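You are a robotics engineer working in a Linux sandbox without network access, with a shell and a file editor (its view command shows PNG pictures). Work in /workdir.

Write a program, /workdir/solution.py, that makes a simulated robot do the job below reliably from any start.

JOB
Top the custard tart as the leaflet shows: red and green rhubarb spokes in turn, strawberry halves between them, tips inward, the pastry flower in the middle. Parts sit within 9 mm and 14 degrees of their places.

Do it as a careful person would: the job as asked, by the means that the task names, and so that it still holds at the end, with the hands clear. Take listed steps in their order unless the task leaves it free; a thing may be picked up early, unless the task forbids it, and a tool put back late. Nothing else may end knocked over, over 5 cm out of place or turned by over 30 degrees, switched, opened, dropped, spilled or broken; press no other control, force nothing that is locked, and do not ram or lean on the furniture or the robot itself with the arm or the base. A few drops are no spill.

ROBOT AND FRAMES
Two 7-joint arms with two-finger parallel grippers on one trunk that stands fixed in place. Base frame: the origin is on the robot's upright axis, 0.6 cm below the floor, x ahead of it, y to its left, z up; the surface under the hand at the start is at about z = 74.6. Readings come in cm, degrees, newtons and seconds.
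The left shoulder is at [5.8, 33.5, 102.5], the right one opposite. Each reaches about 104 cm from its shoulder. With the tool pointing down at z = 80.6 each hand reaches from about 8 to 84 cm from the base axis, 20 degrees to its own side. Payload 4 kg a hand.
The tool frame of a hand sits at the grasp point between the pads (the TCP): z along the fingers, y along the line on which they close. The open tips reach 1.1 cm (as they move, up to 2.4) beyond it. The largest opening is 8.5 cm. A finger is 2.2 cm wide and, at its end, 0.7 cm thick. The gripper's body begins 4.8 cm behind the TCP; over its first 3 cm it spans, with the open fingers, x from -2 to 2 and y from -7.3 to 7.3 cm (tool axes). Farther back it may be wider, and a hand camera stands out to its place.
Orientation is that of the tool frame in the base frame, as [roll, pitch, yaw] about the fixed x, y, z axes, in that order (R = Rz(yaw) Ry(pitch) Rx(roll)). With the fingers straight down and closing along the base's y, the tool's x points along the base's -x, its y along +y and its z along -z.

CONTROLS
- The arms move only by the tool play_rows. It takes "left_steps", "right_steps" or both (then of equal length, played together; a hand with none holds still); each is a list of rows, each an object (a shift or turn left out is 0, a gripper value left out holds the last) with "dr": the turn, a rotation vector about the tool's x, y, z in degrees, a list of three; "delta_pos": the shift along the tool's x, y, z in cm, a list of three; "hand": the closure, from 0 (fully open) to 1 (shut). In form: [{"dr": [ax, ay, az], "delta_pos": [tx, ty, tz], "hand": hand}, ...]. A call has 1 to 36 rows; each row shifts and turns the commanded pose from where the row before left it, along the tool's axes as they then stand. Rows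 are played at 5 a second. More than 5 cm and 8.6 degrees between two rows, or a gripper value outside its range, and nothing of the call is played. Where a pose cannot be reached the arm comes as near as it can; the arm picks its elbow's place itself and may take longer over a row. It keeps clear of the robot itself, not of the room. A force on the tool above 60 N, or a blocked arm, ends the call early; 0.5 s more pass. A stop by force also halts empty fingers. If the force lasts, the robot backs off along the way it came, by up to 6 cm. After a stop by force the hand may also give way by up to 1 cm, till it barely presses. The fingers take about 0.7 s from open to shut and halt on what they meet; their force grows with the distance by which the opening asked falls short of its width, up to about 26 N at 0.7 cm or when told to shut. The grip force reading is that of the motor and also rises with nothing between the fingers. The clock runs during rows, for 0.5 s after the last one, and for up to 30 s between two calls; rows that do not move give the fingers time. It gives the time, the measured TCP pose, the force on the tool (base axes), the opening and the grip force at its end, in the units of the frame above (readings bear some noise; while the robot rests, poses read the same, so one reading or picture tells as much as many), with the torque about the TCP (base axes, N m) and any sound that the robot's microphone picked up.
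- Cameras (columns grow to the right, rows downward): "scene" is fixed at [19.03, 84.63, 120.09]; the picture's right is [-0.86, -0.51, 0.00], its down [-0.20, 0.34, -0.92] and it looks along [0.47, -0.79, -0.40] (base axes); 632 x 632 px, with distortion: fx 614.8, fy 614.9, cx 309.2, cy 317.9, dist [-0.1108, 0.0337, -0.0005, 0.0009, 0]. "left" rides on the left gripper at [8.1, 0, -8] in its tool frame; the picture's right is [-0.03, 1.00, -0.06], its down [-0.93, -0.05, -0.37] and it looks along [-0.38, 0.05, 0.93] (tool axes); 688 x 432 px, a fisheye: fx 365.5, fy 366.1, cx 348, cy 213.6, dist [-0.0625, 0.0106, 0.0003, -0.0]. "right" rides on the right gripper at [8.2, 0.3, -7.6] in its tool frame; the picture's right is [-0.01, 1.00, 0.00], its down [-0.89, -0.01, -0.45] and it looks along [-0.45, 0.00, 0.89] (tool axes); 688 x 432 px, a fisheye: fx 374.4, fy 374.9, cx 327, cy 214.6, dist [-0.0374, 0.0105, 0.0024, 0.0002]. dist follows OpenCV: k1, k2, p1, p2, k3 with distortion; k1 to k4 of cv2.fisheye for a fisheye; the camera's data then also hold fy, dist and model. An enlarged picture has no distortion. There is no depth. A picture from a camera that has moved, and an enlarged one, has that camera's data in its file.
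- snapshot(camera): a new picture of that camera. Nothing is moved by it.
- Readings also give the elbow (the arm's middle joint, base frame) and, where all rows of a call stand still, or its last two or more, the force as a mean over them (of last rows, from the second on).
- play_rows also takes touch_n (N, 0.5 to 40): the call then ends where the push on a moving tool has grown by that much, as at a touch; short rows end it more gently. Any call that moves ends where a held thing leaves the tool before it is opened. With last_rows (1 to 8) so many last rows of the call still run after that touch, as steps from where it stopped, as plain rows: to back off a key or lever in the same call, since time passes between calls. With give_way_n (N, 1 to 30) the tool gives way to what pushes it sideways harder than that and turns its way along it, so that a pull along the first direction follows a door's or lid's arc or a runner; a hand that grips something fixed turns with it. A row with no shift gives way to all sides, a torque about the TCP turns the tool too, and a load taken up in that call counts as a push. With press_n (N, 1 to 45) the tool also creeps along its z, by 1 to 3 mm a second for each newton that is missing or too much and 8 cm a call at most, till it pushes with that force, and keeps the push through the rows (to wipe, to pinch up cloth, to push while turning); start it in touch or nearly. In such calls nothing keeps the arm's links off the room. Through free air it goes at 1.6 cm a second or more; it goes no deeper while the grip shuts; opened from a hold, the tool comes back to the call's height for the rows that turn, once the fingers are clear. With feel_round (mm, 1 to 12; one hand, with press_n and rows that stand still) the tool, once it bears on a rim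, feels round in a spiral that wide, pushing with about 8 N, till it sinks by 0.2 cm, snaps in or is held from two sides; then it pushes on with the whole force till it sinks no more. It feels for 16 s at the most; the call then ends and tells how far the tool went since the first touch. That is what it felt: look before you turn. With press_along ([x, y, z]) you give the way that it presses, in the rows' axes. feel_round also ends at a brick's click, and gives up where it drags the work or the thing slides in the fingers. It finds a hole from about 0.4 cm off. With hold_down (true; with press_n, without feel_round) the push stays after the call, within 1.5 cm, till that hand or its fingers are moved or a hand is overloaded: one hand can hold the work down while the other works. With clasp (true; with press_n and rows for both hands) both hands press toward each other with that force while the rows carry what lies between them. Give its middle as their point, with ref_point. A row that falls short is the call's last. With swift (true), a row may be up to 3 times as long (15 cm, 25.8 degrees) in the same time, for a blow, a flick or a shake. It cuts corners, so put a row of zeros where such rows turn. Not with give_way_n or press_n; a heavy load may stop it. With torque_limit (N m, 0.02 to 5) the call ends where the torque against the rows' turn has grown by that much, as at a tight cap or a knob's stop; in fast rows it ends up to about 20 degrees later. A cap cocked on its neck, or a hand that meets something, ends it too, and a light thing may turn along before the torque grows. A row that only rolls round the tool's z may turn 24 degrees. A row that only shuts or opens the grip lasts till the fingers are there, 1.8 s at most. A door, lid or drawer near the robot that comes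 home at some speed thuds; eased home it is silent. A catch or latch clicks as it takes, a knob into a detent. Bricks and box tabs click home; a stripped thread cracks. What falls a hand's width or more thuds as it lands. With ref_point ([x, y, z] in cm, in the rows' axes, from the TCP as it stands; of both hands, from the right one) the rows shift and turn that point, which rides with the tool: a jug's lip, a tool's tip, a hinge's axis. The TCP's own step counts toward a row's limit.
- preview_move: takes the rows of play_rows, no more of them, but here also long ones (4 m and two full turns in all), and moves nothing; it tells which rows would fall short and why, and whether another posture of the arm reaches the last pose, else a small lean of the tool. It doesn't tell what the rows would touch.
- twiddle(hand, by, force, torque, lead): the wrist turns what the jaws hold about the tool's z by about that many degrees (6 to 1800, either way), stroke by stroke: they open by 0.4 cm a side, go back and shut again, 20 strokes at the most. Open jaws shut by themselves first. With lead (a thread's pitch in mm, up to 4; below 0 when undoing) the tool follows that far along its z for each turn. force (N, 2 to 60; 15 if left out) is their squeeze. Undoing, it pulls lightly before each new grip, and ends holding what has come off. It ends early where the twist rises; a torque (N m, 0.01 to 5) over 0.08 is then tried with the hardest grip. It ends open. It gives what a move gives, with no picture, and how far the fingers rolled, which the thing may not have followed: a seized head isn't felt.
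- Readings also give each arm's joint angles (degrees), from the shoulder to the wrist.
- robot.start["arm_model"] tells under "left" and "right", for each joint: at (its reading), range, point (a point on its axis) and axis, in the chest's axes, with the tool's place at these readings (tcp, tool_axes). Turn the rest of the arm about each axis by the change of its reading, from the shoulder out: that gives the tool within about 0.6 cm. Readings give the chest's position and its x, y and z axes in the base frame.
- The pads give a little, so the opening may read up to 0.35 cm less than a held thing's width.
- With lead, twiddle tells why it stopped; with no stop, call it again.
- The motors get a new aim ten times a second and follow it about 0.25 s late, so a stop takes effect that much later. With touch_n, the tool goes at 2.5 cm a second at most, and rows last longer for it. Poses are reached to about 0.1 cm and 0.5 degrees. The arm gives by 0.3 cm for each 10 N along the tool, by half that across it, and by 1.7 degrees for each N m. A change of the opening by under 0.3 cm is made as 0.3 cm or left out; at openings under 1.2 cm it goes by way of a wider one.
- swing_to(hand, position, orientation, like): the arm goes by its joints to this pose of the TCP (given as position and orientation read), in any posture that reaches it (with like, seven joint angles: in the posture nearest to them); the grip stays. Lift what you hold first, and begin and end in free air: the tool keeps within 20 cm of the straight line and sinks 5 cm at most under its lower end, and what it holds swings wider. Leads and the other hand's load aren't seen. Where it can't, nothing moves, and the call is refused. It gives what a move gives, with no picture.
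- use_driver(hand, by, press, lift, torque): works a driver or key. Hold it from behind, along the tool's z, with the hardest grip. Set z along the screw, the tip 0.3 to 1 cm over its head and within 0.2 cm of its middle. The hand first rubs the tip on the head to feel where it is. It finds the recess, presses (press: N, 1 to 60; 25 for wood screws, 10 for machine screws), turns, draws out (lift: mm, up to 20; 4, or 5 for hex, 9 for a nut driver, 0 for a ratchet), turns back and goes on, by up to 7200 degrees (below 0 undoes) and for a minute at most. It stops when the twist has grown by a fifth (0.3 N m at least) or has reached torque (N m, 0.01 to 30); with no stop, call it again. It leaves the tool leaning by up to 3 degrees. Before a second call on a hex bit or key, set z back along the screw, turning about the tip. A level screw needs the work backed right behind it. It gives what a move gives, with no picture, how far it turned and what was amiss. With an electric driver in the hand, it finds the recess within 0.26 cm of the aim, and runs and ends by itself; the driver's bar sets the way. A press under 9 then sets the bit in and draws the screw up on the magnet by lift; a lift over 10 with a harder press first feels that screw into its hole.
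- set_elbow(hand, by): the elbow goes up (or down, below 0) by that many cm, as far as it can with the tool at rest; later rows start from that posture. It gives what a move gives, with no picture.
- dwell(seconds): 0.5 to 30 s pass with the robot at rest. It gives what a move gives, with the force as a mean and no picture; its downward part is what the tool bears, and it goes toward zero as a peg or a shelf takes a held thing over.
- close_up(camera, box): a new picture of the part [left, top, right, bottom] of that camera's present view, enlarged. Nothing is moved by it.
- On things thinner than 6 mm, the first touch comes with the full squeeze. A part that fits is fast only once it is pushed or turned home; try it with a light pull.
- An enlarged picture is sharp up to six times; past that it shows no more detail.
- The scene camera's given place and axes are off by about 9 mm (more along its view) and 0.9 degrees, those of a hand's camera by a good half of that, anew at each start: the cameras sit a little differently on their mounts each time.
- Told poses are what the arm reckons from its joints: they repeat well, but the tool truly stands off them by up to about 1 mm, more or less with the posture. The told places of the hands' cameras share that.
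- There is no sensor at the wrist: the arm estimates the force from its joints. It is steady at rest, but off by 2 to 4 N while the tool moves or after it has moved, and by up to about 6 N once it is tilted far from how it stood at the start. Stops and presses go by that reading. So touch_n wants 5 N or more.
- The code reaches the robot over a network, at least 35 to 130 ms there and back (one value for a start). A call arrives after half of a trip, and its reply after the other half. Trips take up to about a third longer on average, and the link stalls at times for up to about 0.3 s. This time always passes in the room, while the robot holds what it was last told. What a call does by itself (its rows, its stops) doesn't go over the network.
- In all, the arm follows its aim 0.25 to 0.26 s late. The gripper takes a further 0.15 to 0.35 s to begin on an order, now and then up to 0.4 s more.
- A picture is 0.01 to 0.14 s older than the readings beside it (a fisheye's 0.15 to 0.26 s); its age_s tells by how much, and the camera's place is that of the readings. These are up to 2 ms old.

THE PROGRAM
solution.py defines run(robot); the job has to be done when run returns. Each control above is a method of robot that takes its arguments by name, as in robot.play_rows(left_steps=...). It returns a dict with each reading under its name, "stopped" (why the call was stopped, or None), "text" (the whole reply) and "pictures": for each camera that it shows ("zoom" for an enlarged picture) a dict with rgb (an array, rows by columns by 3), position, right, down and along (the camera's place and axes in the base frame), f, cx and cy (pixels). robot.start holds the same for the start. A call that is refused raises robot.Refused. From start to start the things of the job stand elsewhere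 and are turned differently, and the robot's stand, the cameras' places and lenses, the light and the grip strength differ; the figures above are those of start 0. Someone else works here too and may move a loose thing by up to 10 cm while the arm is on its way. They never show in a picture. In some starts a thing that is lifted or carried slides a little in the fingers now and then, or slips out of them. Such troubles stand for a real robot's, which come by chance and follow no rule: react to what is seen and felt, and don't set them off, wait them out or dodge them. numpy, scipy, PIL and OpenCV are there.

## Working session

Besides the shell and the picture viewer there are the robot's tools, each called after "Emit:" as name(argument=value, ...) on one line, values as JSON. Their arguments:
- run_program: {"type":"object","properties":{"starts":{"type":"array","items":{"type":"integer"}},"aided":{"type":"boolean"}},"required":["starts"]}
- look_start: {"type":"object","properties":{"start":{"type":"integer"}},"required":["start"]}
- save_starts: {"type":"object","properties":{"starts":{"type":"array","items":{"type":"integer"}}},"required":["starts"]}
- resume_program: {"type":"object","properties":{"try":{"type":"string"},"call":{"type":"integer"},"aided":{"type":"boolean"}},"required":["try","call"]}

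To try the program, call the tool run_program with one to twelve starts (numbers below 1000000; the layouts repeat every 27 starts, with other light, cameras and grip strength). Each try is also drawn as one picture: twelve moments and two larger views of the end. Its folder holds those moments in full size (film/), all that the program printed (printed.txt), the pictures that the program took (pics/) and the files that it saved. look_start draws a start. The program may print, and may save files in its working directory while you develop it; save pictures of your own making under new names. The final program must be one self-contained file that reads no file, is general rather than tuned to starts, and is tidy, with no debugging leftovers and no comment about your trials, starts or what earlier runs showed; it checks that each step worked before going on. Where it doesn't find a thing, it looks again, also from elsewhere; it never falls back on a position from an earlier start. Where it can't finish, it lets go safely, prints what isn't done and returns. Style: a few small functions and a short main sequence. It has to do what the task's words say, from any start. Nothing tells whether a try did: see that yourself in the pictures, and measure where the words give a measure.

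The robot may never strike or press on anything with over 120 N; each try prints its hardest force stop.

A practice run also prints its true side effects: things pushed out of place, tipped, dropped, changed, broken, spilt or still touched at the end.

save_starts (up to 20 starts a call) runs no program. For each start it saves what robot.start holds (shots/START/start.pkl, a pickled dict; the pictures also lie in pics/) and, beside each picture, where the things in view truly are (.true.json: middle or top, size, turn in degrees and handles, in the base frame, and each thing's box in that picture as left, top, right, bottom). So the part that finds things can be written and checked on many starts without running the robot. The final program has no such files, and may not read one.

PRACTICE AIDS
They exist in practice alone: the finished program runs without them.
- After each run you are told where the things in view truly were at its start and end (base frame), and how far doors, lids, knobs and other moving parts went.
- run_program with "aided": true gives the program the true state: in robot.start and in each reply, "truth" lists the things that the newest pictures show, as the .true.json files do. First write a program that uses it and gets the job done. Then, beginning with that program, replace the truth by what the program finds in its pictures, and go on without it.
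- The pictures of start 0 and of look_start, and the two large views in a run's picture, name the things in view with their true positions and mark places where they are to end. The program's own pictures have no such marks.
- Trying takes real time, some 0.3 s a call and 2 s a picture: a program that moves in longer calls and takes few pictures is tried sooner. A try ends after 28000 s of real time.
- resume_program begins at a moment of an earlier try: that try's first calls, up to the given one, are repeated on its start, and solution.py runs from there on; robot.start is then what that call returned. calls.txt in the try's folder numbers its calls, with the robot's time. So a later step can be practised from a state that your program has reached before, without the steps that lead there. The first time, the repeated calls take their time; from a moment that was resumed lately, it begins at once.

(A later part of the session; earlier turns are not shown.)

```bash
cd /workdir && cat dev/p2.py
```

```text
# ---------------------------------------------------------------- the arms

UPPER_ARM, FOREARM, HAND_LENGTH = 42.08, 31.44, 30.95
JOINT_LOW, JOINT_HIGH = np.array([[-90, -30, -1, 18, -75, 15, -168], [90, 120, 1, 140, 75, 112, 168]])
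TOUCH_FORCE, HOLD_FORCE = 6, 1.2                    # newtons: on the tool; between the fingers


class Trouble(Exception):
    """The job cannot go on."""


def tool_pose(position, yaw, lean=0, roll=0):
    """Fingers down, the camera looking toward yaw; a lean points the fingers that way too."""
    return pose(position, yaw, -lean, roll) @ pose(pitch=180)


def shifted(tool, shift):
    return pose(shift) @ tool


class Arm:
    def __init__(self, robot, name):
        self.robot, self.name, self.side = robot, name, 1 if name == "left" else -1
        self.shoulder = np.add(robot.start["chest position"], [6, 33 * self.side, 0])
        self.mount, self.partner = np.eye(4), None
        self.berth, self.parked = np.array([40, 3 + 30 * self.side, 98]), False
        self.note(robot.start)

    def note(self, reply):
        """Keep the readings of a reply; true if its call ran to the end."""
        position, angles, self.joints, self.gap, self.grip_force = (
            reply[f"{self.name}_{key}"] for key in ("position", "orientation", "joint angles", "finger_gap", "finger_force"))
        self.tool, self.stop = pose(position, *angles[::-1]), reply.get("stopped") or ""
        return not self.stop

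    def heading(self, points):
        return np.degrees(np.arctan2(points[..., 1] - self.shoulder[1], points[..., 0] - self.shoulder[0]))

    def joints_for(self, tool):
        """The joint angles for a tool pose, with the elbow up."""
        wrist = moved(tool, [0, 0, -HAND_LENGTH])
        stretch, heading = np.linalg.norm(wrist - self.shoulder, axis=-1), self.heading(wrist)
        elbow = np.arccos(np.clip((stretch ** 2 - UPPER_ARM ** 2 - FOREARM ** 2) / (2 * UPPER_ARM * FOREARM), -1, 1))
        slope = (np.arccos((wrist[..., 2] - self.shoulder[2]) / stretch)
                 - np.arctan2(FOREARM * np.sin(elbow), UPPER_ARM + FOREARM * np.cos(elbow)))
        hand = np.linalg.inv(pose(yaw=heading, pitch=np.degrees(slope + elbow))) @ tool @ pose(yaw=180)
        twist, bend, spin = Rotation.from_matrix(hand[..., :3, :3]).as_euler("ZYZ", degrees=True).T
        return np.stack([-self.side * heading, np.degrees(slope), 0 * slope, np.degrees(elbow),
                         self.side * twist, bend, self.side * spin], -1)

    def tool_at(self, joints):
        heading, slope, _, elbow, twist, bend, spin = joints.T
        return (pose(self.shoulder, -self.side * heading, slope) @ pose([0, 0, UPPER_ARM], 0, elbow)
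                @ pose([0, 0, FOREARM], self.side * twist, bend) @ pose([0, 0, HAND_LENGTH], self.side * spin + 180))

    def reaches(self, tool):
        joints = self.joints_for(tool)
        return ((joints > JOINT_LOW) & (joints < JOINT_HIGH)).all(-1)

    def drawn_in(self, tool, distance):
        return shifted(tool, moved(pose(yaw=self.heading(tool[:3, 3])), [-distance, 0, 0]))

    def is_at(self, tool):
        return np.allclose(self.tool[:3, 3], tool[:3, 3], atol=1) and np.allclose(self.tool[:3, :3], tool[:3, :3], atol=0.06)

    def swing(self, tool, splits=2):
        """Go to a pose by the joints; where the robot finds no way, in halves, and at last straight."""
        joints, angles = self.joints_for(tool), Rotation.from_matrix(tool[:3, :3]).as_euler("xyz", degrees=True)
        try:
            self.note(self.robot.swing_to(hand=self.name, position=tool[:3, 3].tolist(),
                                          orientation=angles.tolist(), like=joints.tolist()))
        except self.robot.Refused:
            if not splits:
                self.glide(tool, 3)
            elif self.swing(self.tool_at((self.joints_for(self.tool) + joints) / 2), splits - 1):
                self.swing(tool, splits - 1)
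        return self.is_at(tool)

    def play(self, rows, **options):
        return self.note(self.robot.play_rows(**{f"{self.name}_steps": rows}, **options))

    def glide(self, tool, step=1.0, **options):
        """Move straight to a pose nearby, by at most step cm a row."""
        way = np.linalg.inv(self.tool) @ tool
        turn = Rotation.from_matrix(way[:3, :3]).as_rotvec(degrees=True)
        count = int(np.clip(math.ceil(max(np.linalg.norm(way[:3, 3]) / step, np.linalg.norm(turn) / 6)), 1, 35))
        rows = [{"dr": (turn / count).tolist(),
                 "delta_pos": Rotation.from_rotvec(-turn * i / count, degrees=True).apply(way[:3, 3] / count).tolist()}
                for i in range(count)]
        return self.play(rows + [{"delta_pos": [0, 0, 0]}], **options)

    def lower(self, tool, step=0.15):
        """Go down gently. Give None on arrival, or the height at which the hand twice met something."""
        touches = []
        while len(touches) < 4:
            if self.glide(tool, step, touch_n=TOUCH_FORCE):
                return None
            touches.append(self.tool[2, 3])
            if any(abs(touches[-1] - earlier) < 0.2 for earlier in touches[:-1]):
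                break
            self.glide(shifted(self.tool, [0, 0, 0.6]))
        self.glide(shifted(self.tool, [0, 0, 0.1]))
        return touches[-1]

    def skim(self, tool):
        """Feel for the surface just under a pose, then come to rest barely clear of it."""
        self.glide(shifted(tool, [0, 0, -0.32]), 0.1)
        contact = self.tool[2, 3] - tool[2, 3]
        for clearance in (0.8, 0.15):
            self.glide(shifted(tool, [0, 0, contact + clearance]), 0.2)

    def open_to(self, gap):
        self.play([{"hand": float(np.clip(1 - gap / FULL_GAP, 0, 1))}])

    def squeeze(self, width, soft):
        """Close on a part until it is held lightly; false if the fingers meet nothing.

        The jaws move by whole millimetres, three at the least, and crush what holds them back by
        more than one. So each step takes a run-up and asks for as little as will gain a millimetre.
        """
        step = 0.06
        if soft:
            self.open_to(width - 0.35)
        while self.grip_force < HOLD_FORCE and self.gap > width - 0.8:
            gap = self.gap
            self.open_to(gap + 0.3)
            self.open_to(gap - step)
            step = 0.06 if self.gap < gap else step + 0.015
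        return self.grip_force >= HOLD_FORCE

    def holds(self):
        forces = [self.grip_force]
        while np.mean(forces) < 0.6 and len(forces) < 4:
            self.note(self.robot.dwell(seconds=0.5))
            forces.append(self.grip_force)
        return np.mean(forces) > 0.22

    def look(self):
        self.note(self.robot.dwell(seconds=0.5))
        return View(self.robot.snapshot(camera=self.name)["pictures"][self.name], self.tool, self.gap, self.mount)

    def rise_to(self, height):
        if self.tool[2, 3] < height - 3:
            self.swing(shifted(self.drawn_in(self.tool, 5), [0, 0, height - self.tool[2, 3]]))

    def park(self, spin=0):
        """Go out of the other arm's way."""
        if not self.parked:
            self.rise_to(self.berth[2] - 7)
            self.parked = self.swing(tool_pose(self.berth, self.heading(self.berth) + 180 - self.side * spin))

    def take_turn(self):
        self.partner.park()
        self.parked = False


# ---------------------------------------------------------------- room for the hand

CARRY_HEIGHT, VIEW_HEIGHT, SIDE_LIMIT = 8.3, 21, 56          # of the TCP over the table; of the hand beside the tart
HAND_BALLS = np.array([(8.5, 0, -9, 3), (5, 0, -12, 3), (7, 0, -19, 3.5), (-5, 0, -11.5, 2.2), (0, 4.8, -5.2, 2.6),
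                       (0, -4.8, -5.2, 2.6), (0, 0, -5, 2.6), (0, 0, -11, 4.5), (0, 0, -19, 5.5), (0, 0, -29, 6)])


def hover(scene, tool):
    """The pose at carrying height above a tool pose."""
    raised = tool.copy()
    raised[..., 2, 3] = scene.table + CARRY_HEIGHT
    return raised


def obstacles(scene, except_for=()):
    """Points on the boards, the rim, the leaflet and the parts."""
    rim = np.vstack([ring(radius, RIM_TOP - CUSTARD_TOP, 240) for radius in (RIM_INNER - 0.05, 10.85, RIM_OUTER + 0.1)])
    sheet = grid((0, -LEAFLET_WIDTH / 2 - 1), (LEAFLET_HEIGHT + 1, LEAFLET_WIDTH / 2 + 1.5), 0, 0.7).reshape(-1, 3)
    sheet = sheet[:, [0, 1, 0]] * [LEAFLET_BACK / LEAFLET_HEIGHT, 1, 1]
    tops = [moved(board, grid(-BOARD_SIZE / 2, BOARD_SIZE / 2 + 0.1, 0, 1 / 3).reshape(-1, 3)) for board in scene.boards]
    return np.vstack([*tops, moved(scene.tart, rim), moved(scene.leaflet, sheet),
                      *(part.body[::2] for part in scene.parts if part not in except_for)])


def hand_room(scene, arm, tools, points):
    """For each tool pose, how far the gripper's body, camera and wrist stay from everything."""
    middles = moved(tools, HAND_BALLS[:, :3])
    room = np.min([cKDTree(points).query(middles, distance_upper_bound=9)[0], middles[..., 2] - scene.table,
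                   SIDE_LIMIT - abs(middles[..., 1] - scene.tart[1, 3]), apart(middles, arm.partner.berth) - 19], 0)
    return (room - HAND_BALLS[:, 3]).min(-1)


def finger_room(tools, points, width, opening):
    """For each tool pose, how far the fingers stay from the points while they open beyond a width."""
    points = points[apart(points, tools[:, :3, 3].mean(0)) < width / 2 + 4]
    local = moved(np.linalg.inv(tools), points)
    x, y, z = abs(local[..., 0]), abs(local[..., 1]) - width / 2, local[..., 2] - tip_reach(width)
    room = np.full(len(tools), 1.0)
    for half, thickness, back in ((1.1, 0.7, 0), (1.4, 1.9, 1.8)):
        beyond = np.stack([x - half, np.maximum(y - opening / 2 - thickness, -y), z + back])
        distance = np.linalg.norm(np.maximum(beyond, 0), axis=0) + np.minimum(beyond.max(0), 0)
        room = np.minimum(room, distance.min(-1, initial=1))
    return room


def travel(arm, scene, goal):
    """Swing to a pose, drawing the hand in and up on the way as far as it takes to clear everything."""
    arm.take_turn()
    points, routes = obstacles(scene), []
    for distance, rise in ((0, 0), (0, 2.5), (6, 2.5), (12, 5), (12, 12)):
        ends = [shifted(arm.drawn_in(tool, distance), [0, 0, np.clip(scene.table + CARRY_HEIGHT + rise - tool[2, 3], 0, rise)])
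                for tool in (arm.tool, goal)]
        path = arm.tool_at(np.linspace(*map(arm.joints_for, ends), 20)[1:-1])
        room = min(hand_room(scene, arm, path, points).min(), path[:, 2, 3].min() - scene.table - CARRY_HEIGHT + 2.5, 1.5)
        routes.append((room, ends + [goal] if rise else [goal]))
    return all(arm.swing(tool) for tool in max(routes, key=lambda route: route[0])[1])


# ---------------------------------------------------------------- choosing the next move

# A grip's closing direction and the pads' place in a part's frame, and how far up the fingertips still hold.
Grip = namedtuple("Grip", "axis point width rise cost")
Move = namedtuple("Move", "cost arm part width pick drop result")


def make_grips(turns, alongs, width, rise, cost):
    return [Grip(pose(yaw=turn)[:3, 0], [along, 0, 0.5], width, rise, cost + abs(along - alongs[0]))
            for turn in turns for along in alongs]


def outline_grip(shape, turn, rise, cost):
    """A grip on the two points of a part that stand out farthest in a direction."""
    axis = pose(yaw=turn)[:3, 0]
    ends = shape.body[np.argsort(shape.body @ axis)[[0, -1]]]
    return Grip(axis, [*ends.mean(0)[:2], 0.5], np.ptp(ends @ axis), rise, cost)


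STICK_GRIPS = make_grips((90, 270), (0, 1.2, -1.2), 1.8, 0.5, 0) + make_grips((0, 180), (0,), 5.8, 0.85, 1.5)
BERRY_GRIPS = (make_grips((90, 270), (-0.5, -0.8, -1.1), 2.8, 0.6, 0) + make_grips((0, 180), (0,), 3.2, 0.5, 4)
               + [outline_grip(SHAPES[BERRY], turn, 0.5, 4) for turn in range(0, 360, 30) if turn % 90])
GRIPS = {FLOWER: make_grips(np.arange(22.5, 360, 45), (0,), 4.6, 0.2, 0), RED: STICK_GRIPS, GREEN: STICK_GRIPS,
         BERRY: BERRY_GRIPS}
LEAN, ROLL, RISE = np.array(list(itertools.product(range(-56, 36, 7), (0, -6, 6), (0, 0.4, 0.85)))).T
STANCE_COST = (LEAN / 20) ** 2 + abs(ROLL) / 4 + 6 * RISE
PICK_OPENING, REGRIP_COST, IMPOSSIBLE = 0.8, 4, 1000.0


def fingertip_depth(tools, width):
    """The height of the lowest corner of the fingertips."""
    corners = [(x, y * (width / 2 + 0.9), tip_reach(width)) for x in (-1.1, 1.1) for y in (-1, 1)]
    return moved(tools, corners)[..., 2].min(-1)


def grasps(part, grip):
    """The tool poses, one for each stance, that take a part by a grip."""
    axis, point = part.pose[:3, :3] @ grip.axis, moved(part.pose, grip.point)
    tools = tool_pose((0, 0, 0), math.degrees(math.atan2(axis[1], axis[0])) - 90, LEAN, ROLL)
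    pads = moved(tools, [0, 0, tip_reach(grip.width)]) + tools[:, :3, 0] * np.clip(LEAN / 40, -1.1, 1.1)[:, None]
    floor = part.body[abs((part.body - point) @ np.cross(axis, [0, 0, 1])) < 1.1, 2].min()
    tools[:, 2, 3] = floor + 0.12 + RISE - fingertip_depth(tools, grip.width)
    tools[:, :2, 3] = (point - pads)[:, :2]
    return tools


def pose_costs(scene, arms, tools, points, width, opening):
    """For each arm and tool pose, how awkward it is to go down there."""
    tight = 0.5 - finger_room(tools, points[points[:, 2] > fingertip_depth(tools, width).min() + 0.1], width, opening)
    cost = 20 * np.maximum(tight, 0) ** 2 + IMPOSSIBLE * (tight > 0.65)
    for failed in scene.failures:
        cost += 3 * (apart(tools[:, :3, 3], failed[:3, 3]) < 3) * (tools[:, :3, 1] @ failed[:3, 1] > 0.9)
    near = np.array([2 - hand_room(scene, arm, tools, points) for arm in arms])
    reached = np.array([arm.reaches(tools) & arm.reaches(hover(scene, tools)) for arm in arms])
    return cost + np.maximum(near, 0) ** 2 + IMPOSSIBLE * ((near > 1.8) | ~reached)


def options(scene, arms, part, points, opening):
    """The tool poses for a part, by grip and stance, and their costs by grip, arm and stance."""
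    tools = [grasps(part, grip) for grip in GRIPS[part.kind]]
    return np.array(tools), np.array([pose_costs(scene, arms, poses, points, grip.width, opening)
                                      for poses, grip in zip(tools, GRIPS[part.kind])])


def pick_options(scene, arms, part):
    tools, costs = options(scene, arms, part, obstacles(scene, [part]), PICK_OPENING)
    for cost, grip in zip(costs, GRIPS[part.kind]):
        slope = abs(part.pose[2, :3] @ grip.axis)
        too_high = RISE + abs(np.radians(ROLL)) * (grip.width + 0.9) - (0 if part.is_dome else grip.rise)
        cost += (grip.cost + STANCE_COST + 8 * slope ** 2 + 25 * np.maximum(too_high, 0)
                 + IMPOSSIBLE * ((slope > 0.7) | (too_high > 0.45)))
    return tools, costs


def drop_options(scene, arms, place, points):
    """As options, for each of the ways round in which a part fills the place."""
    turned = [Part(place.kind, place.pose @ pose(yaw=turn)) for turn in range(0, 360, place.shape.symmetry)]
    return [(result, *options(scene, arms, result, points, 0)) for result in turned]


def direct_move(arms, part, picks, drops):
    """The best way from where a part lies straight to a place."""
    costs = np.array([picks[1] + costs for _, _, costs in drops]) + IMPOSSIBLE * (abs(LEAN) > 30)
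    way, grip, arm, stance = np.unravel_index(costs.argmin(), costs.shape)
    result, tools, _ = drops[way]
    return Move(costs.min() + IMPOSSIBLE * (tilt_of(part.pose) > 5), arms[arm], part, GRIPS[part.kind][grip].width,
                picks[0][grip, stance], tools[grip, stance], result)


def free_spot(scene):
    """A bare spot on the table in front of the tart, which both arms reach."""
    spots = np.array([scene.tart[:3, 3] + [x, y, -CUSTARD_TOP] for x in (-20, -26) for y in (0, 8, -8)])
    return spots[np.minimum(cKDTree(obstacles(scene)).query(spots)[0], 7).argmax()]


def regrip_move(scene, arms, part, picks):
    """The best way to lay a part on a free spot: upright, or on edge if it lies upside down."""
    if tilt_of(part.pose) > 140:
        up, slack = part.pose[:3, 0 if part.kind == BERRY else 1], 10
    else:
        up, slack = part.pose[:3, 2], max(20, tilt_of(part.pose) - 90)
    upright = up @ picks[0][..., :3, :3] @ tool_pose((0, 0, 0), 0, LEAN, ROLL)[:, 2, :3].T
    tilts = np.degrees(np.arccos(np.clip(upright, -1, 1)))
    costs = picks[1] + 0.6 * np.maximum(tilts.min(-1) - slack, 0).clip(max=25)[:, None]
    grip, arm, stance = np.unravel_index(costs.argmin(), costs.shape)
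    width, pick = GRIPS[part.kind][grip].width, picks[0][grip, stance]
    held = np.linalg.inv(pick) @ part.pose
    tools = np.vstack([tool_pose((0, 0, 0), yaw, LEAN, ROLL) for yaw in range(0, 360, 30)])
    lowest = np.minimum(moved(tools @ held, part.shape.body)[..., 2].min(-1), fingertip_depth(tools, width) - 0.15)
    tools[:, :3, 3] = free_spot(scene) - np.column_stack([(tools @ held)[:, :2, 3], lowest])
    drop_costs = (pose_costs(scene, [arms[arm]], tools, obstacles(scene, [part]), width, PICK_OPENING)[0]
                  + np.tile(tilts[grip, stance], 12) + abs((tools @ held)[:, 0, 0]))
    drop = tools[drop_costs.argmin()]
    result = Part(part.kind, pose([*(drop @ held)[:2, 3], scene.table], yaw_of(drop @ held)))
    return Move(costs.min() + REGRIP_COST + IMPOSSIBLE * (drop_costs.min() > IMPOSSIBLE), arms[arm], part, width,
                pick, drop, result)


def best_move(scene, arms, parts, goals):
    """Share the parts out among the places, and give the easiest of those moves."""
    points = obstacles(scene, parts)
    all_drops = [drop_options(scene, arms, place, points) for place in goals]
    moves = []
    for part in parts:
        picks = pick_options(scene, arms, part)
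        regrip = regrip_move(scene, arms, part, picks)
        moves.append([min(direct_move(arms, part, picks, drops),
                          regrip._replace(cost=regrip.cost + min((costs + STANCE_COST).min() for _, _, costs in drops)),
                          key=lambda move: move.cost) for drops in all_drops] or [regrip])
    pairs = linear_sum_assignment([[min(move.cost, IMPOSSIBLE) for move in row] for row in moves])
    return min((moves[i][j] for i, j in zip(*pairs)), key=lambda move: move.cost)


def next_move(scene, arms):
    """First clear what lies amiss on the tart, then follow the leaflet; failing that, move what is in the way."""
    kind = scene.open_places()[0].kind
    goals = [place for place in scene.open_places() if place.kind == kind]
    loose = scene.loose_parts()
    wanted = [part for part in loose if part.kind == kind]
    choices = [([part], goals if part in wanted else []) for part in loose if scene.on_tart(part.middle)]
    choices += [(wanted, goals)] if wanted else []
    choices += [([part], []) for part in loose if any(0 < apart(part.middle, other.middle) < 6 for other in wanted)]
    moves = (best_move(scene, arms, *choice) for choice in choices)
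    return next((move for move in moves if move.cost < 40), None)


# ---------------------------------------------------------------- looking round

NOMINAL_TABLE, FIRST_LOOKS = 74.6, [(64, 3), (62, 18), (62, -12)]
SEARCH_SPOTS = [(0, 0), (0, 26), (0, -26), (-20, 0), (-16, 32), (-16, -32), (14, 34), (14, -34)]     # from the tart


def look_round(arm, spot, table, twist=0):
    """Pictures of a spot from four sides."""
    arm.take_turn()
    arm.rise_to(table + VIEW_HEIGHT - 3)
    views = []
    for spin in sorted(np.array([-135, -45, 45, 135]) + twist, reverse=arm.joints[6] > 0):
        yaw = arm.heading(spot) + 180 - arm.side * spin
        tool = tool_pose(moved(pose([*spot[:2], table], yaw), [-4, 0, VIEW_HEIGHT]), yaw)
        tool = arm.drawn_in(tool, max(apart(tool[:3, 3], arm.shoulder) - 67, 0))
        if not (arm.swing(tool) or "left the tool" in arm.stop and arm.swing(tool)):
            raise Trouble(f"the {arm.name} arm met something on its way")
        views.append(arm.look())
    return views


def inspect(scene, arms, spot):
    """Bring what is known around a spot up to date, looking from other sides each time."""
    arm = min(arms, key=lambda arm: apart(spot, arm.shoulder) + 5 * arm.parked)
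    arm.open_to(FULL_GAP)
    scene.inspections += 1
    views = look_round(arm, spot, scene.table, wrap(17 * scene.inspections, 44))
    if apart(spot, scene.tart[:3, 3]) < 8:
        scene.locate_tart(views)
    scene.locate_parts(views, spot[:2])
    scene.align_pattern()


def search(scene, arms, near):
    """Look near a spot, and then farther and farther off until no part is missing."""
    middle = scene.tart[:2, 3]
    spots = [middle + np.clip(near[:2] - middle, (-22, -34), (14, 34))]
    for spot in spots + sorted(middle + SEARCH_SPOTS, key=lambda spot: apart(spot, near)):
        inspect(scene, arms, spot)
        if not scene.lacks_parts():
            break


def feel_table(arm, spot):
    """The table's height, by touch."""
    arm.open_to(2.8)
    tool = tool_pose([*spot, NOMINAL_TABLE + tip_reach(2.8)], arm.heading(spot) + 180)
    arm.swing(shifted(tool, [0, 0, 7]))
    arm.glide(shifted(tool, [0, 0, 2.5]))
    for depth in (0.5, 3.5):
        if (touch := arm.lower(shifted(tool, [0, 0, -depth]), step=0.1)) is not None:
            arm.glide(shifted(arm.tool, [0, 0, 6]), 2)
            return touch - tip_reach(2.8)
    raise Trouble("the table top was not felt")


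def survey(arms, ahead):
    """Feel the table, calibrate the hand cameras and find the things; None if the tart does not show."""
    first = look_round(arms[0], np.array(ahead), NOMINAL_TABLE)
    middle = rough_tart(first, NOMINAL_TABLE + CUSTARD_TOP)[:2]
    scene = Scene(feel_table(arms[0], middle - [24, 0]))
    tart_views, side_views, sides = {}, {}, {arm: middle + [0, 26 * arm.side] for arm in arms}
    for arm in arms:
        arm.berth = np.array([32, middle[1] + 32 * arm.side, scene.table + 24])
        arm.open_to(FULL_GAP)
        tart_views[arm] = first if arm is arms[0] else look_round(arm, middle, scene.table)
        side_views[arm] = look_round(arm, sides[arm], scene.table)
        arm.mount = rough_mount(tart_views[arm] + side_views[arm], scene.table + 1.15)
        for view in tart_views[arm] + side_views[arm]:
            view.set_mount(arm.mount)
    over_tart, beside = sum(tart_views.values(), []), sum(side_views.values(), [])
    for _ in range(2):                                  # the second time with the refined mounts
        if not scene.locate_tart(over_tart):
            return None
        scene.locate_fixtures(over_tart + beside)
        scene.parts = []
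        for arm in arms:
            scene.locate_parts(side_views[arm], sides[arm], 26)
            own = [part for part in scene.parts if apart(part.middle, sides[arm]) < 26]
            arm.mount = refine_mount(arm.mount, tart_views[arm] + side_views[arm], own)
            scene.locate_parts(side_views[arm], sides[arm], 26, 24)
    scene.align_pattern()
    return scene


def find_things(arms):
    for arm in arms:
        arm.park(spin=np.clip(arm.joints[6], -150, 150))
    for ahead in FIRST_LOOKS:
        if scene := survey(arms, ahead):
            if scene.lacks_parts():
                search(scene, arms, scene.tart[:3, 3])
            return scene
    raise Trouble("the tart was not found")


# ---------------------------------------------------------------- moving a part

MOST_MOVES = 45


def let_go(arm, scene):
    """Open just enough to free what is held, and rise clear of it."""
    arm.open_to(arm.gap + 0.55)
    arm.glide(shifted(arm.tool, [0, 0, 1.5]), 0.4)
    arm.glide(hover(scene, arm.tool), 1.5)


def set_down(arm, scene, tool):
    arm.glide(shifted(tool, [0, 0, 1.8]))
    if arm.holds():
        arm.lower(shifted(tool, [0, 0, 0.05]))
    let_go(arm, scene)


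def tart_stayed(arm, scene):
    """Whether the tart still stands where it stood. If one picture leaves doubt, look round and come back."""
    def shows(views):
        middle, _, clarity = fit_rim([view.without(scene.parts) for view in views], scene.tart[:3, 3])
        return clarity > CLEAR_RIM / 2 and apart(middle, scene.tart[:3, 3]) < 0.45

    back = arm.tool
    return shows([arm.look()]) or shows(look_round(arm, scene.tart[:3, 3], scene.table)) and travel(arm, scene, back)


def pick_up(scene, move):
    """Look at the part once more, then grip it lightly and lift it."""
    arm, part, expected = move.arm, move.part, move.part.pose
    if not travel(arm, scene, hover(scene, move.pick)):
        return False
    arm.open_to(move.width + PICK_OPENING)
    found_again = sum(apart(failed[:3, 3], move.pick[:3, 3]) < 2 for failed in scene.failures) > 1
    if not (scene.confirm(part, [arm.look()]) or found_again):
        return False
    tool = part.pose @ np.linalg.inv(expected) @ move.pick
    arm.glide(shifted(tool, [0, 0, 2]))
    if arm.lower(tool) is None and part.is_dome and not scene.on_tart(part.middle):
        arm.skim(tool)
    scene.parts = [other for other in scene.parts if other is not part]
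    if arm.tool[2, 3] < tool[2, 3] + 0.5 and arm.squeeze(move.width, soft=part.kind == FLOWER):
        arm.glide(shifted(arm.tool, [0, 0, 0.5]), 0.25)
        if arm.holds() and arm.glide(hover(scene, arm.tool)) and arm.holds():
            return True
    let_go(arm, scene)
    return False


def put_down(scene, arms, move):
    """Carry the part to its place, set it down gently and look how it lies; or else take it back."""
    arm, result, final = move.arm, move.result, scene.on_tart(move.result.middle)
    ready = travel(arm, scene, hover(scene, move.drop)) and (not final or tart_stayed(arm, scene))
    if not arm.holds():
        return False
    if not ready:
        if travel(arm, scene, hover(scene, move.pick)):
            set_down(arm, scene, move.pick)
        elif arm.holds():
            raise Trouble(f"the {arm.name} arm met something on its way")
        inspect(scene, arms, scene.tart[:3, 3])
        return False
    set_down(arm, scene, move.drop)
    if not final:
        search(scene, arms, result.middle)
        return True
    scene.parts.append(result)
    confirmed = scene.confirm(result, [arm.look()])
    scene.align_pattern()
    return confirmed


def top_tart(scene, arms):
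    """Move part after part, until a look from all sides shows every place filled."""
    fruitless = 0
    for _ in range(MOST_MOVES):
        if not scene.open_places():
            inspect(scene, arms, scene.tart[:3, 3])
            if not scene.open_places():
                return
        move = next_move(scene, arms)
        fruitless = 0 if move else fruitless + 1
        if fruitless > 2:
            raise Trouble(f"no {scene.open_places()[0].kind} was found that could be laid")
        if not move:
            search(scene, arms, scene.tart[:3, 3])
        elif not (pick_up(scene, move) and put_down(scene, arms, move)):
            scene.failures.append(move.pick)
            search(scene, arms, move.arm.tool[:3, 3])
    raise Trouble("too many moves went wrong")


def give_up(scene, arms, reason):
    """Lay down what is held, and say what is left to do."""
    for arm in arms:
        if scene and arm.holds():
            arm.lower(shifted(arm.tool, [0, 0, scene.table + 0.2 - fingertip_depth(arm.tool, arm.gap)]))
            let_go(arm, scene)
    missing = Counter(place.kind for place in (scene.open_places() if scene else places(np.eye(4))))
    print(f"Not done, because {reason}. Not in place:", ", ".join(f"{count} x {kind}" for kind, count in missing.items()))


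def run(robot):
    arms = left, right = Arm(robot, "left"), Arm(robot, "right")
    left.partner, right.partner = right, left
    scene = None
    try:
        scene = find_things(arms)
        top_tart(scene, arms)
        print("The tart is topped.")
    except (Trouble, robot.Refused) as reason:
        give_up(scene, arms, reason)
    for arm in arms:
        arm.park()
```

```bash
cd /workdir && sed -n 165,425p dev/p1.py
```

```text
    def face_up(self):
        return self.kind == BERRY and tilt_of(self.pose) > 115

    @property
    def is_dome(self):
        """Whether it is widest at its foot, so that the fingers hold it only there."""
        return self.kind == BERRY and tilt_of(self.pose) < 60


def tip_reach(gap):
    """How far the fingertips stand out beyond the TCP."""
    return float(np.interp(gap, [1.8, 2.8, 4, 6, 7.3, FULL_GAP], [2.43, 2.38, 2.27, 1.92, 1.58, 1.1]))


# ---------------------------------------------------------------- pictures

def surroundings(score):
    """The level that a colour score has on the large surfaces near each pixel."""
    small = ndimage.maximum_filter(ndimage.median_filter(score[4::8, 4::8], 25), 5)
    return cv2.resize(small, score.shape[::-1])


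def edge_distance(chroma, seeds):
    """Grow sure pixels to the colour edge; give each pixel's signed distance from that edge."""
    seeds = ndimage.binary_opening(seeds, np.ones((3, 3)))
    near = ndimage.binary_fill_holes(ndimage.binary_dilation(seeds, iterations=7))
    nearest = ndimage.distance_transform_edt(near, return_distances=False, return_indices=True)
    behind = cv2.blur(chroma, (3, 3))[tuple(nearest)]
    weight = seeds.astype(np.float32)
    own = cv2.blur(chroma * weight[..., None], (21, 21)) / (cv2.blur(weight, (21, 21))[..., None] + 1e-6)
    contrast = np.linalg.norm(own - behind, axis=-1) + 1e-6
    mask = near & (((chroma - behind) * (own - behind)).sum(-1) / contrast > np.clip(0.27 * contrast, 0.09, 0.24))
    mask = cv2.morphologyEx(mask.astype(np.uint8), cv2.MORPH_CLOSE, np.ones((3, 3)))
    mask = ndimage.binary_opening(ndimage.binary_fill_holes(mask), np.ones((3, 3))).astype(np.uint8)
    inside, outside = (cv2.distanceTransform(m, cv2.DIST_L2, 5) for m in (mask, 1 - mask))
    return cv2.GaussianBlur(np.where(mask, 0.5 - inside, np.minimum(outside, 200) - 0.5), (0, 0), 0.8)


class View:
    """A picture of a hand's camera, with the maps that the searches work on."""

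    def __init__(self, picture, tool, gap, mount):
        self.picture, self.tool = picture, tool
        self.told = np.eye(4)
        self.told[:3] = np.array([picture[key] for key in ("right", "down", "along", "position")]).T
        self.set_mount(mount)
        self.log = np.log(cv2.GaussianBlur(picture["rgb"].astype(np.float32), (0, 0), 0.8) + 3)
        chroma = self.log[..., [0, 2]] - self.log[..., 1:2]
        red, blue = chroma[..., 0], chroma[..., 1]
        redness, greenness = red + 0.5 * blue, -red - 0.35 * blue
        seeds = {"red": redness > np.maximum(surroundings(redness) + 0.3, 0.58),
                 "green": (greenness > np.maximum(surroundings(greenness), -0.03) + 0.16)
                 & (blue < -0.25) & (red < 0.09)}
        self.edges = {colour: edge_distance(chroma, mask) for colour, mask in seeds.items()}
        self.redness, self.free = red, self.free_of_fingers(gap)
        self.greyness = np.maximum(np.percentile((red - blue)[self.free > 0], 75) - (red - blue), 0)

    def set_mount(self, mount):
        """Correct the camera's told pose by the error of its mount."""
        self.camera = self.told @ mount
        self.eye = self.camera[:3, 3]

    def free_of_fingers(self, gap):
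        free = np.zeros(self.log.shape[:2], np.uint8)
        free[3:-3, 3:-3] = 1
        levels = [(1.3, -0.12, 1.0, tip_reach(gap) + 0.2), (1.4, -0.12, 1.9, tip_reach(gap) - 3.5),
                  (2.2, -0.3, 4.5, tip_reach(gap) - 4.6), (2.2, -2.5, 6.0, tip_reach(gap) - 7.5)]
        for side, pair in itertools.product((1, -1), zip(levels, levels[1:])):
            corners = [(x, side * (gap / 2 + y), z) for half, inner, outer, z in pair
                       for x in (-half, half) for y in (inner, outer)]
            cv2.fillConvexPoly(free, cv2.convexHull(self.project(moved(self.tool, corners)).astype(np.int32)), 0)
        return free

    def project(self, points):
        local = (points - self.eye) @ self.camera[:3, :3]
        aside = np.hypot(local[..., 0], local[..., 1]) + 1e-9
        angle, lens = np.arctan2(aside, local[..., 2]), self.picture
        scale = angle * np.polyval([*lens["dist"][::-1], 1], angle ** 2) / aside
        return local[..., :2] * scale[..., None] * [lens["f"], lens["fy"]] + [lens["cx"], lens["cy"]]

    def rays(self, pixels):
        """Lines of sight in the camera's axes."""
        lens = self.picture
        matrix = np.array([[lens["f"], 0, lens["cx"]], [0, lens["fy"], lens["cy"]], [0, 0, 1]])
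        flat = cv2.fisheye.undistortPoints(pixels[None].astype(float), matrix, np.array(lens["dist"]))[0]
        return np.column_stack([flat, np.ones(len(flat))])

    def sample(self, image, points, order=1):
        where = np.moveaxis(self.project(points)[..., ::-1], -1, 0)
        if image.ndim == 3:
            layers = np.moveaxis(image, -1, 0)
            return np.stack([ndimage.map_coordinates(i, where, order=order, mode="nearest") for i in layers], -1)
        return ndimage.map_coordinates(image, where, order=order, mode="nearest")

    def sees(self, points):
        return self.sample(self.free, points, 0) > 0

    def without(self, parts):
        """This view, blind where the given parts show."""
        view = copy.copy(self)
        view.free = self.free.copy()
        for part in parts:
            outline = cv2.convexHull(self.project(part.body).round().astype(np.int32))
            cv2.fillConvexPoly(view.free, outline, 0)
            cv2.polylines(view.free, [outline], True, 0, 5)
        return view


def vote(views, points, image_of):
    """Count the views that see each point, and average what an image of theirs shows there."""
    seen = np.array([view.sees(points) for view in views])
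    values = np.array([view.sample(image_of(view).astype(np.float32), points) for view in views])
    return seen.sum(0), (seen * values).sum(0) / np.maximum(seen.sum(0), 1)


# ---------------------------------------------------------------- finding the parts

LOOSE = np.array([2, 2, 0.6, 0.5, 0.5, 2])          # how far a fit may stray: cm and radians
LEVEL = np.array([2, 2, 1e-3, 1e-3, 1e-3, 2])
SURE_FIT, GOOD_FIT, POOR_FIT = 0.05, 0.14, 0.19      # mean misfits of an outline


def outline_errors(part, view):
    """Points on the part's outline, how far outside its colour patch they lie, and the slope of that."""
    shape = part.shape
    eye = (view.eye - part.pose[:3, 3]) @ part.pose[:3, :3]
    front = np.einsum("nfk,nk->nf", shape.normals, eye - shape.points) > 0
    on_outline = (front & shape.skin).sum(1) == 1
    if part.kind == BERRY:                                      # its cut end is partly red
        on_outline &= front.sum(1) == 1
    points = moved(part.pose, shape.points[on_outline])
    seen = view.sees(points)
    points = points[seen & (seen.sum() > 0.3 * len(points))]
    probes = points + 0.03 * np.eye(4, 3, -1)[:, None]
    error = view.sample(view.edges[shape.colour], probes)
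    error = error * np.linalg.norm(points - view.eye, axis=1) / view.picture["f"]
    return points, error[0], (error[1:] - error[0]).T / 0.03


def face_errors(part, view):
    """The same for an upturned berry, whose errors are those in the redness of its cut face."""
    points, expected, used = CUT_FACE
    points = moved(part.pose, points)
    seen = used & view.sees(points)
    seen &= seen.sum() > 0.45 * used.sum()
    probes = points + 0.03 * np.eye(4, 3, -1)[:, None, None]
    redness = ndimage.gaussian_filter(view.sample(view.redness, probes), (0, 1, 1))
    core = np.median(redness[0, :12, 11:14])
    contrast = max(np.median((redness[0] - core)[expected > 0.7] / expected[expected > 0.7]), 0.3)
    error = 0.8 * (np.clip((redness - core) / contrast, 0, 1.1) - expected)[:, seen]
    return points[seen], error[0], (error[1:] - error[0]).T / 0.03


def fit_errors(part, view):
    return (face_errors if part.face_up else outline_errors)(part, view)


def misfit(part, views):
    """The mean error. Its geometric mean over the views forgives one that glare has spoilt."""
    errors = [fit_errors(part, view)[1] for view in views]
    means = [abs(np.clip(error, -0.5, 0.3)).mean() for error in errors if len(error)]
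    return np.prod(means) ** (1 / len(means)) if len(means) >= min(2, len(views)) else 1.0


def robust_weights(errors, scale):
    return 1 / np.sqrt(1 + (errors / scale) ** 2) / 0.15


def fit(part, views, freedom=LOOSE, rounds=12):
    """Shift and turn a part until its outline matches all the views."""
    part, strayed = Part(part.kind, part.pose.copy()), np.zeros(6)
    for scale in np.geomspace(0.5, 0.07, rounds):
        points, errors, slopes = map(np.concatenate, zip(*(fit_errors(part, v) for v in views)))
        pivot, weights = part.middle, robust_weights(errors, scale)
        rows = np.hstack([slopes, np.cross(points - pivot, slopes)]) * weights[:, None]
        step = -np.linalg.solve(rows.T @ rows + np.diag(freedom ** -2.0 + 2),
                                rows.T @ (errors * weights) + strayed / freedom ** 2)
        strayed += step
        part.pose[:3, 3] -= pivot
        part.pose = nudge(step) @ part.pose
        part.pose[:3, 3] += pivot
    return part


def petal_yaw(flower, views):
    """The direction of one of the flower's eight petals, by the dark creases between them."""
    rings, creases = np.array([ring(r, 0.9, 360) for r in (1.3, 1.5, 1.7)]) + flower.pose[:3, 3], 0
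    for view in views:
        brightness = view.sample(view.log, rings).mean((0, 2))
        broad, fine = (ndimage.gaussian_filter1d(brightness, width, mode="wrap") for width in (7.5, 1.8))
        creases += ((broad - fine) * view.sees(rings[-1])).reshape(8, 45).sum(0)
    return creases.argmax() + 22.5


def best_fit(guesses, views):
    """Fit all guesses roughly and the likeliest ones finely, each at its own height and tilt."""
    rough = sorted((fit(guess, views, LEVEL, 5) for guess in guesses), key=lambda part: misfit(part, views))
    return min((fit(part, views, LEVEL) for part in rough[:3]), key=lambda part: misfit(part, views))


def likeliest(explanations, views):
    part = min(explanations, key=lambda pair: pair[0] * (misfit(pair[1], views) + 0.015))[1]
    if part.kind == FLOWER:
        part.pose = part.pose @ pose(yaw=wrap(petal_yaw(part, views) - yaw_of(part.pose), 45))
    return part


def cut_faces(views, area):
    """The spots of a grid at which an upturned berry may lie, each with its yaw."""
    points, pattern, _ = CUT_FACE
    redness = vote(views, area, lambda view: view.redness)[1].astype(np.float32)
    window, yaws, scores = grid((-10, -10), (11, 11), 0, 1) * apart(area[1, 0], area[0, 0]), range(0, 360, 20), []
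    for yaw in yaws:
        where = (moved(pose(yaw=-yaw), window) - points[0, 0]) / apart(points[1, 0], points[0, 0])
        turned = ndimage.map_coordinates(pattern, np.moveaxis(where, -1, 0)[:2], np.float32, order=1)
        scores.append(np.pad(cv2.matchTemplate(redness, turned, cv2.TM_CCOEFF_NORMED), 10))
    best = np.max(scores, 0)
    peaks = (best > 0.6) & (best == ndimage.maximum_filter(best, 10))
    return zip(area[peaks], np.take(yaws, np.argmax(scores, 0)[peaks]))


def overlap(a, b):
    """Whether two parts would have to be inside each other."""
    return any((moved(np.linalg.inv(p.pose), q.body) @ p.shape.faces[:, :3].T + p.shape.faces[:, 3]).max(1).min() < -0.45
               for p, q in ((a, b), (b, a))) if apart(a.middle, b.middle) < 6 else False


# ---------------------------------------------------------------- finding the tart, the leaflet and the boards

WORK_AREA = (36, -54), (94, 62)
CLEAR_RIM = 0.28


def edge_map(view, area):
    """The strength of colour edges on a level grid, as a function of their direction."""
    colours = view.sample(view.log, area)
    along_x, along_y = (ndimage.gaussian_filter(colours, (1, 1, 0), order=o) for o in ((1, 0, 0), (0, 1, 0)))
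    tensor = np.stack([(a * b).sum(-1) for a, b in ((along_x, along_x), (along_x, along_y), (along_y, along_y))])
    return tensor * view.sees(area)


def rough_tart(views, height, step=0.2):
    """The middle of the best circle of the rim's size."""
    area = grid(*WORK_AREA, height, step)
    x, y = np.mgrid[-60:61, -60:61] * step
    radius = np.hypot(x, y) + 1e-6
    band = ((radius > RIM_INNER - 0.3) & (radius < RIM_OUTER + 0.3)) / radius ** 2
    score = 0
    for view in views:
        xx, xy, yy = edge_map(view, area)
        strength = xx + yy + 0.06 ** 2
        score += cv2.filter2D((xx - yy) / strength, -1, band * (x * x - y * y), borderType=cv2.BORDER_CONSTANT)
        score += cv2.filter2D(2 * xy / strength, -1, band * 2 * x * y, borderType=cv2.BORDER_CONSTANT)
    return area[np.unravel_index(score.argmax(), score.shape)]


def fit_rim(views, middle):
    """Match both edges of the fluted rim near a guess: its middle, a crest's direction, and how well it shows."""
    outward = ring(1, 0, 6 * FLUTES + 1)
    angle = np.arctan2(outward[:, 1], outward[:, 0])
```

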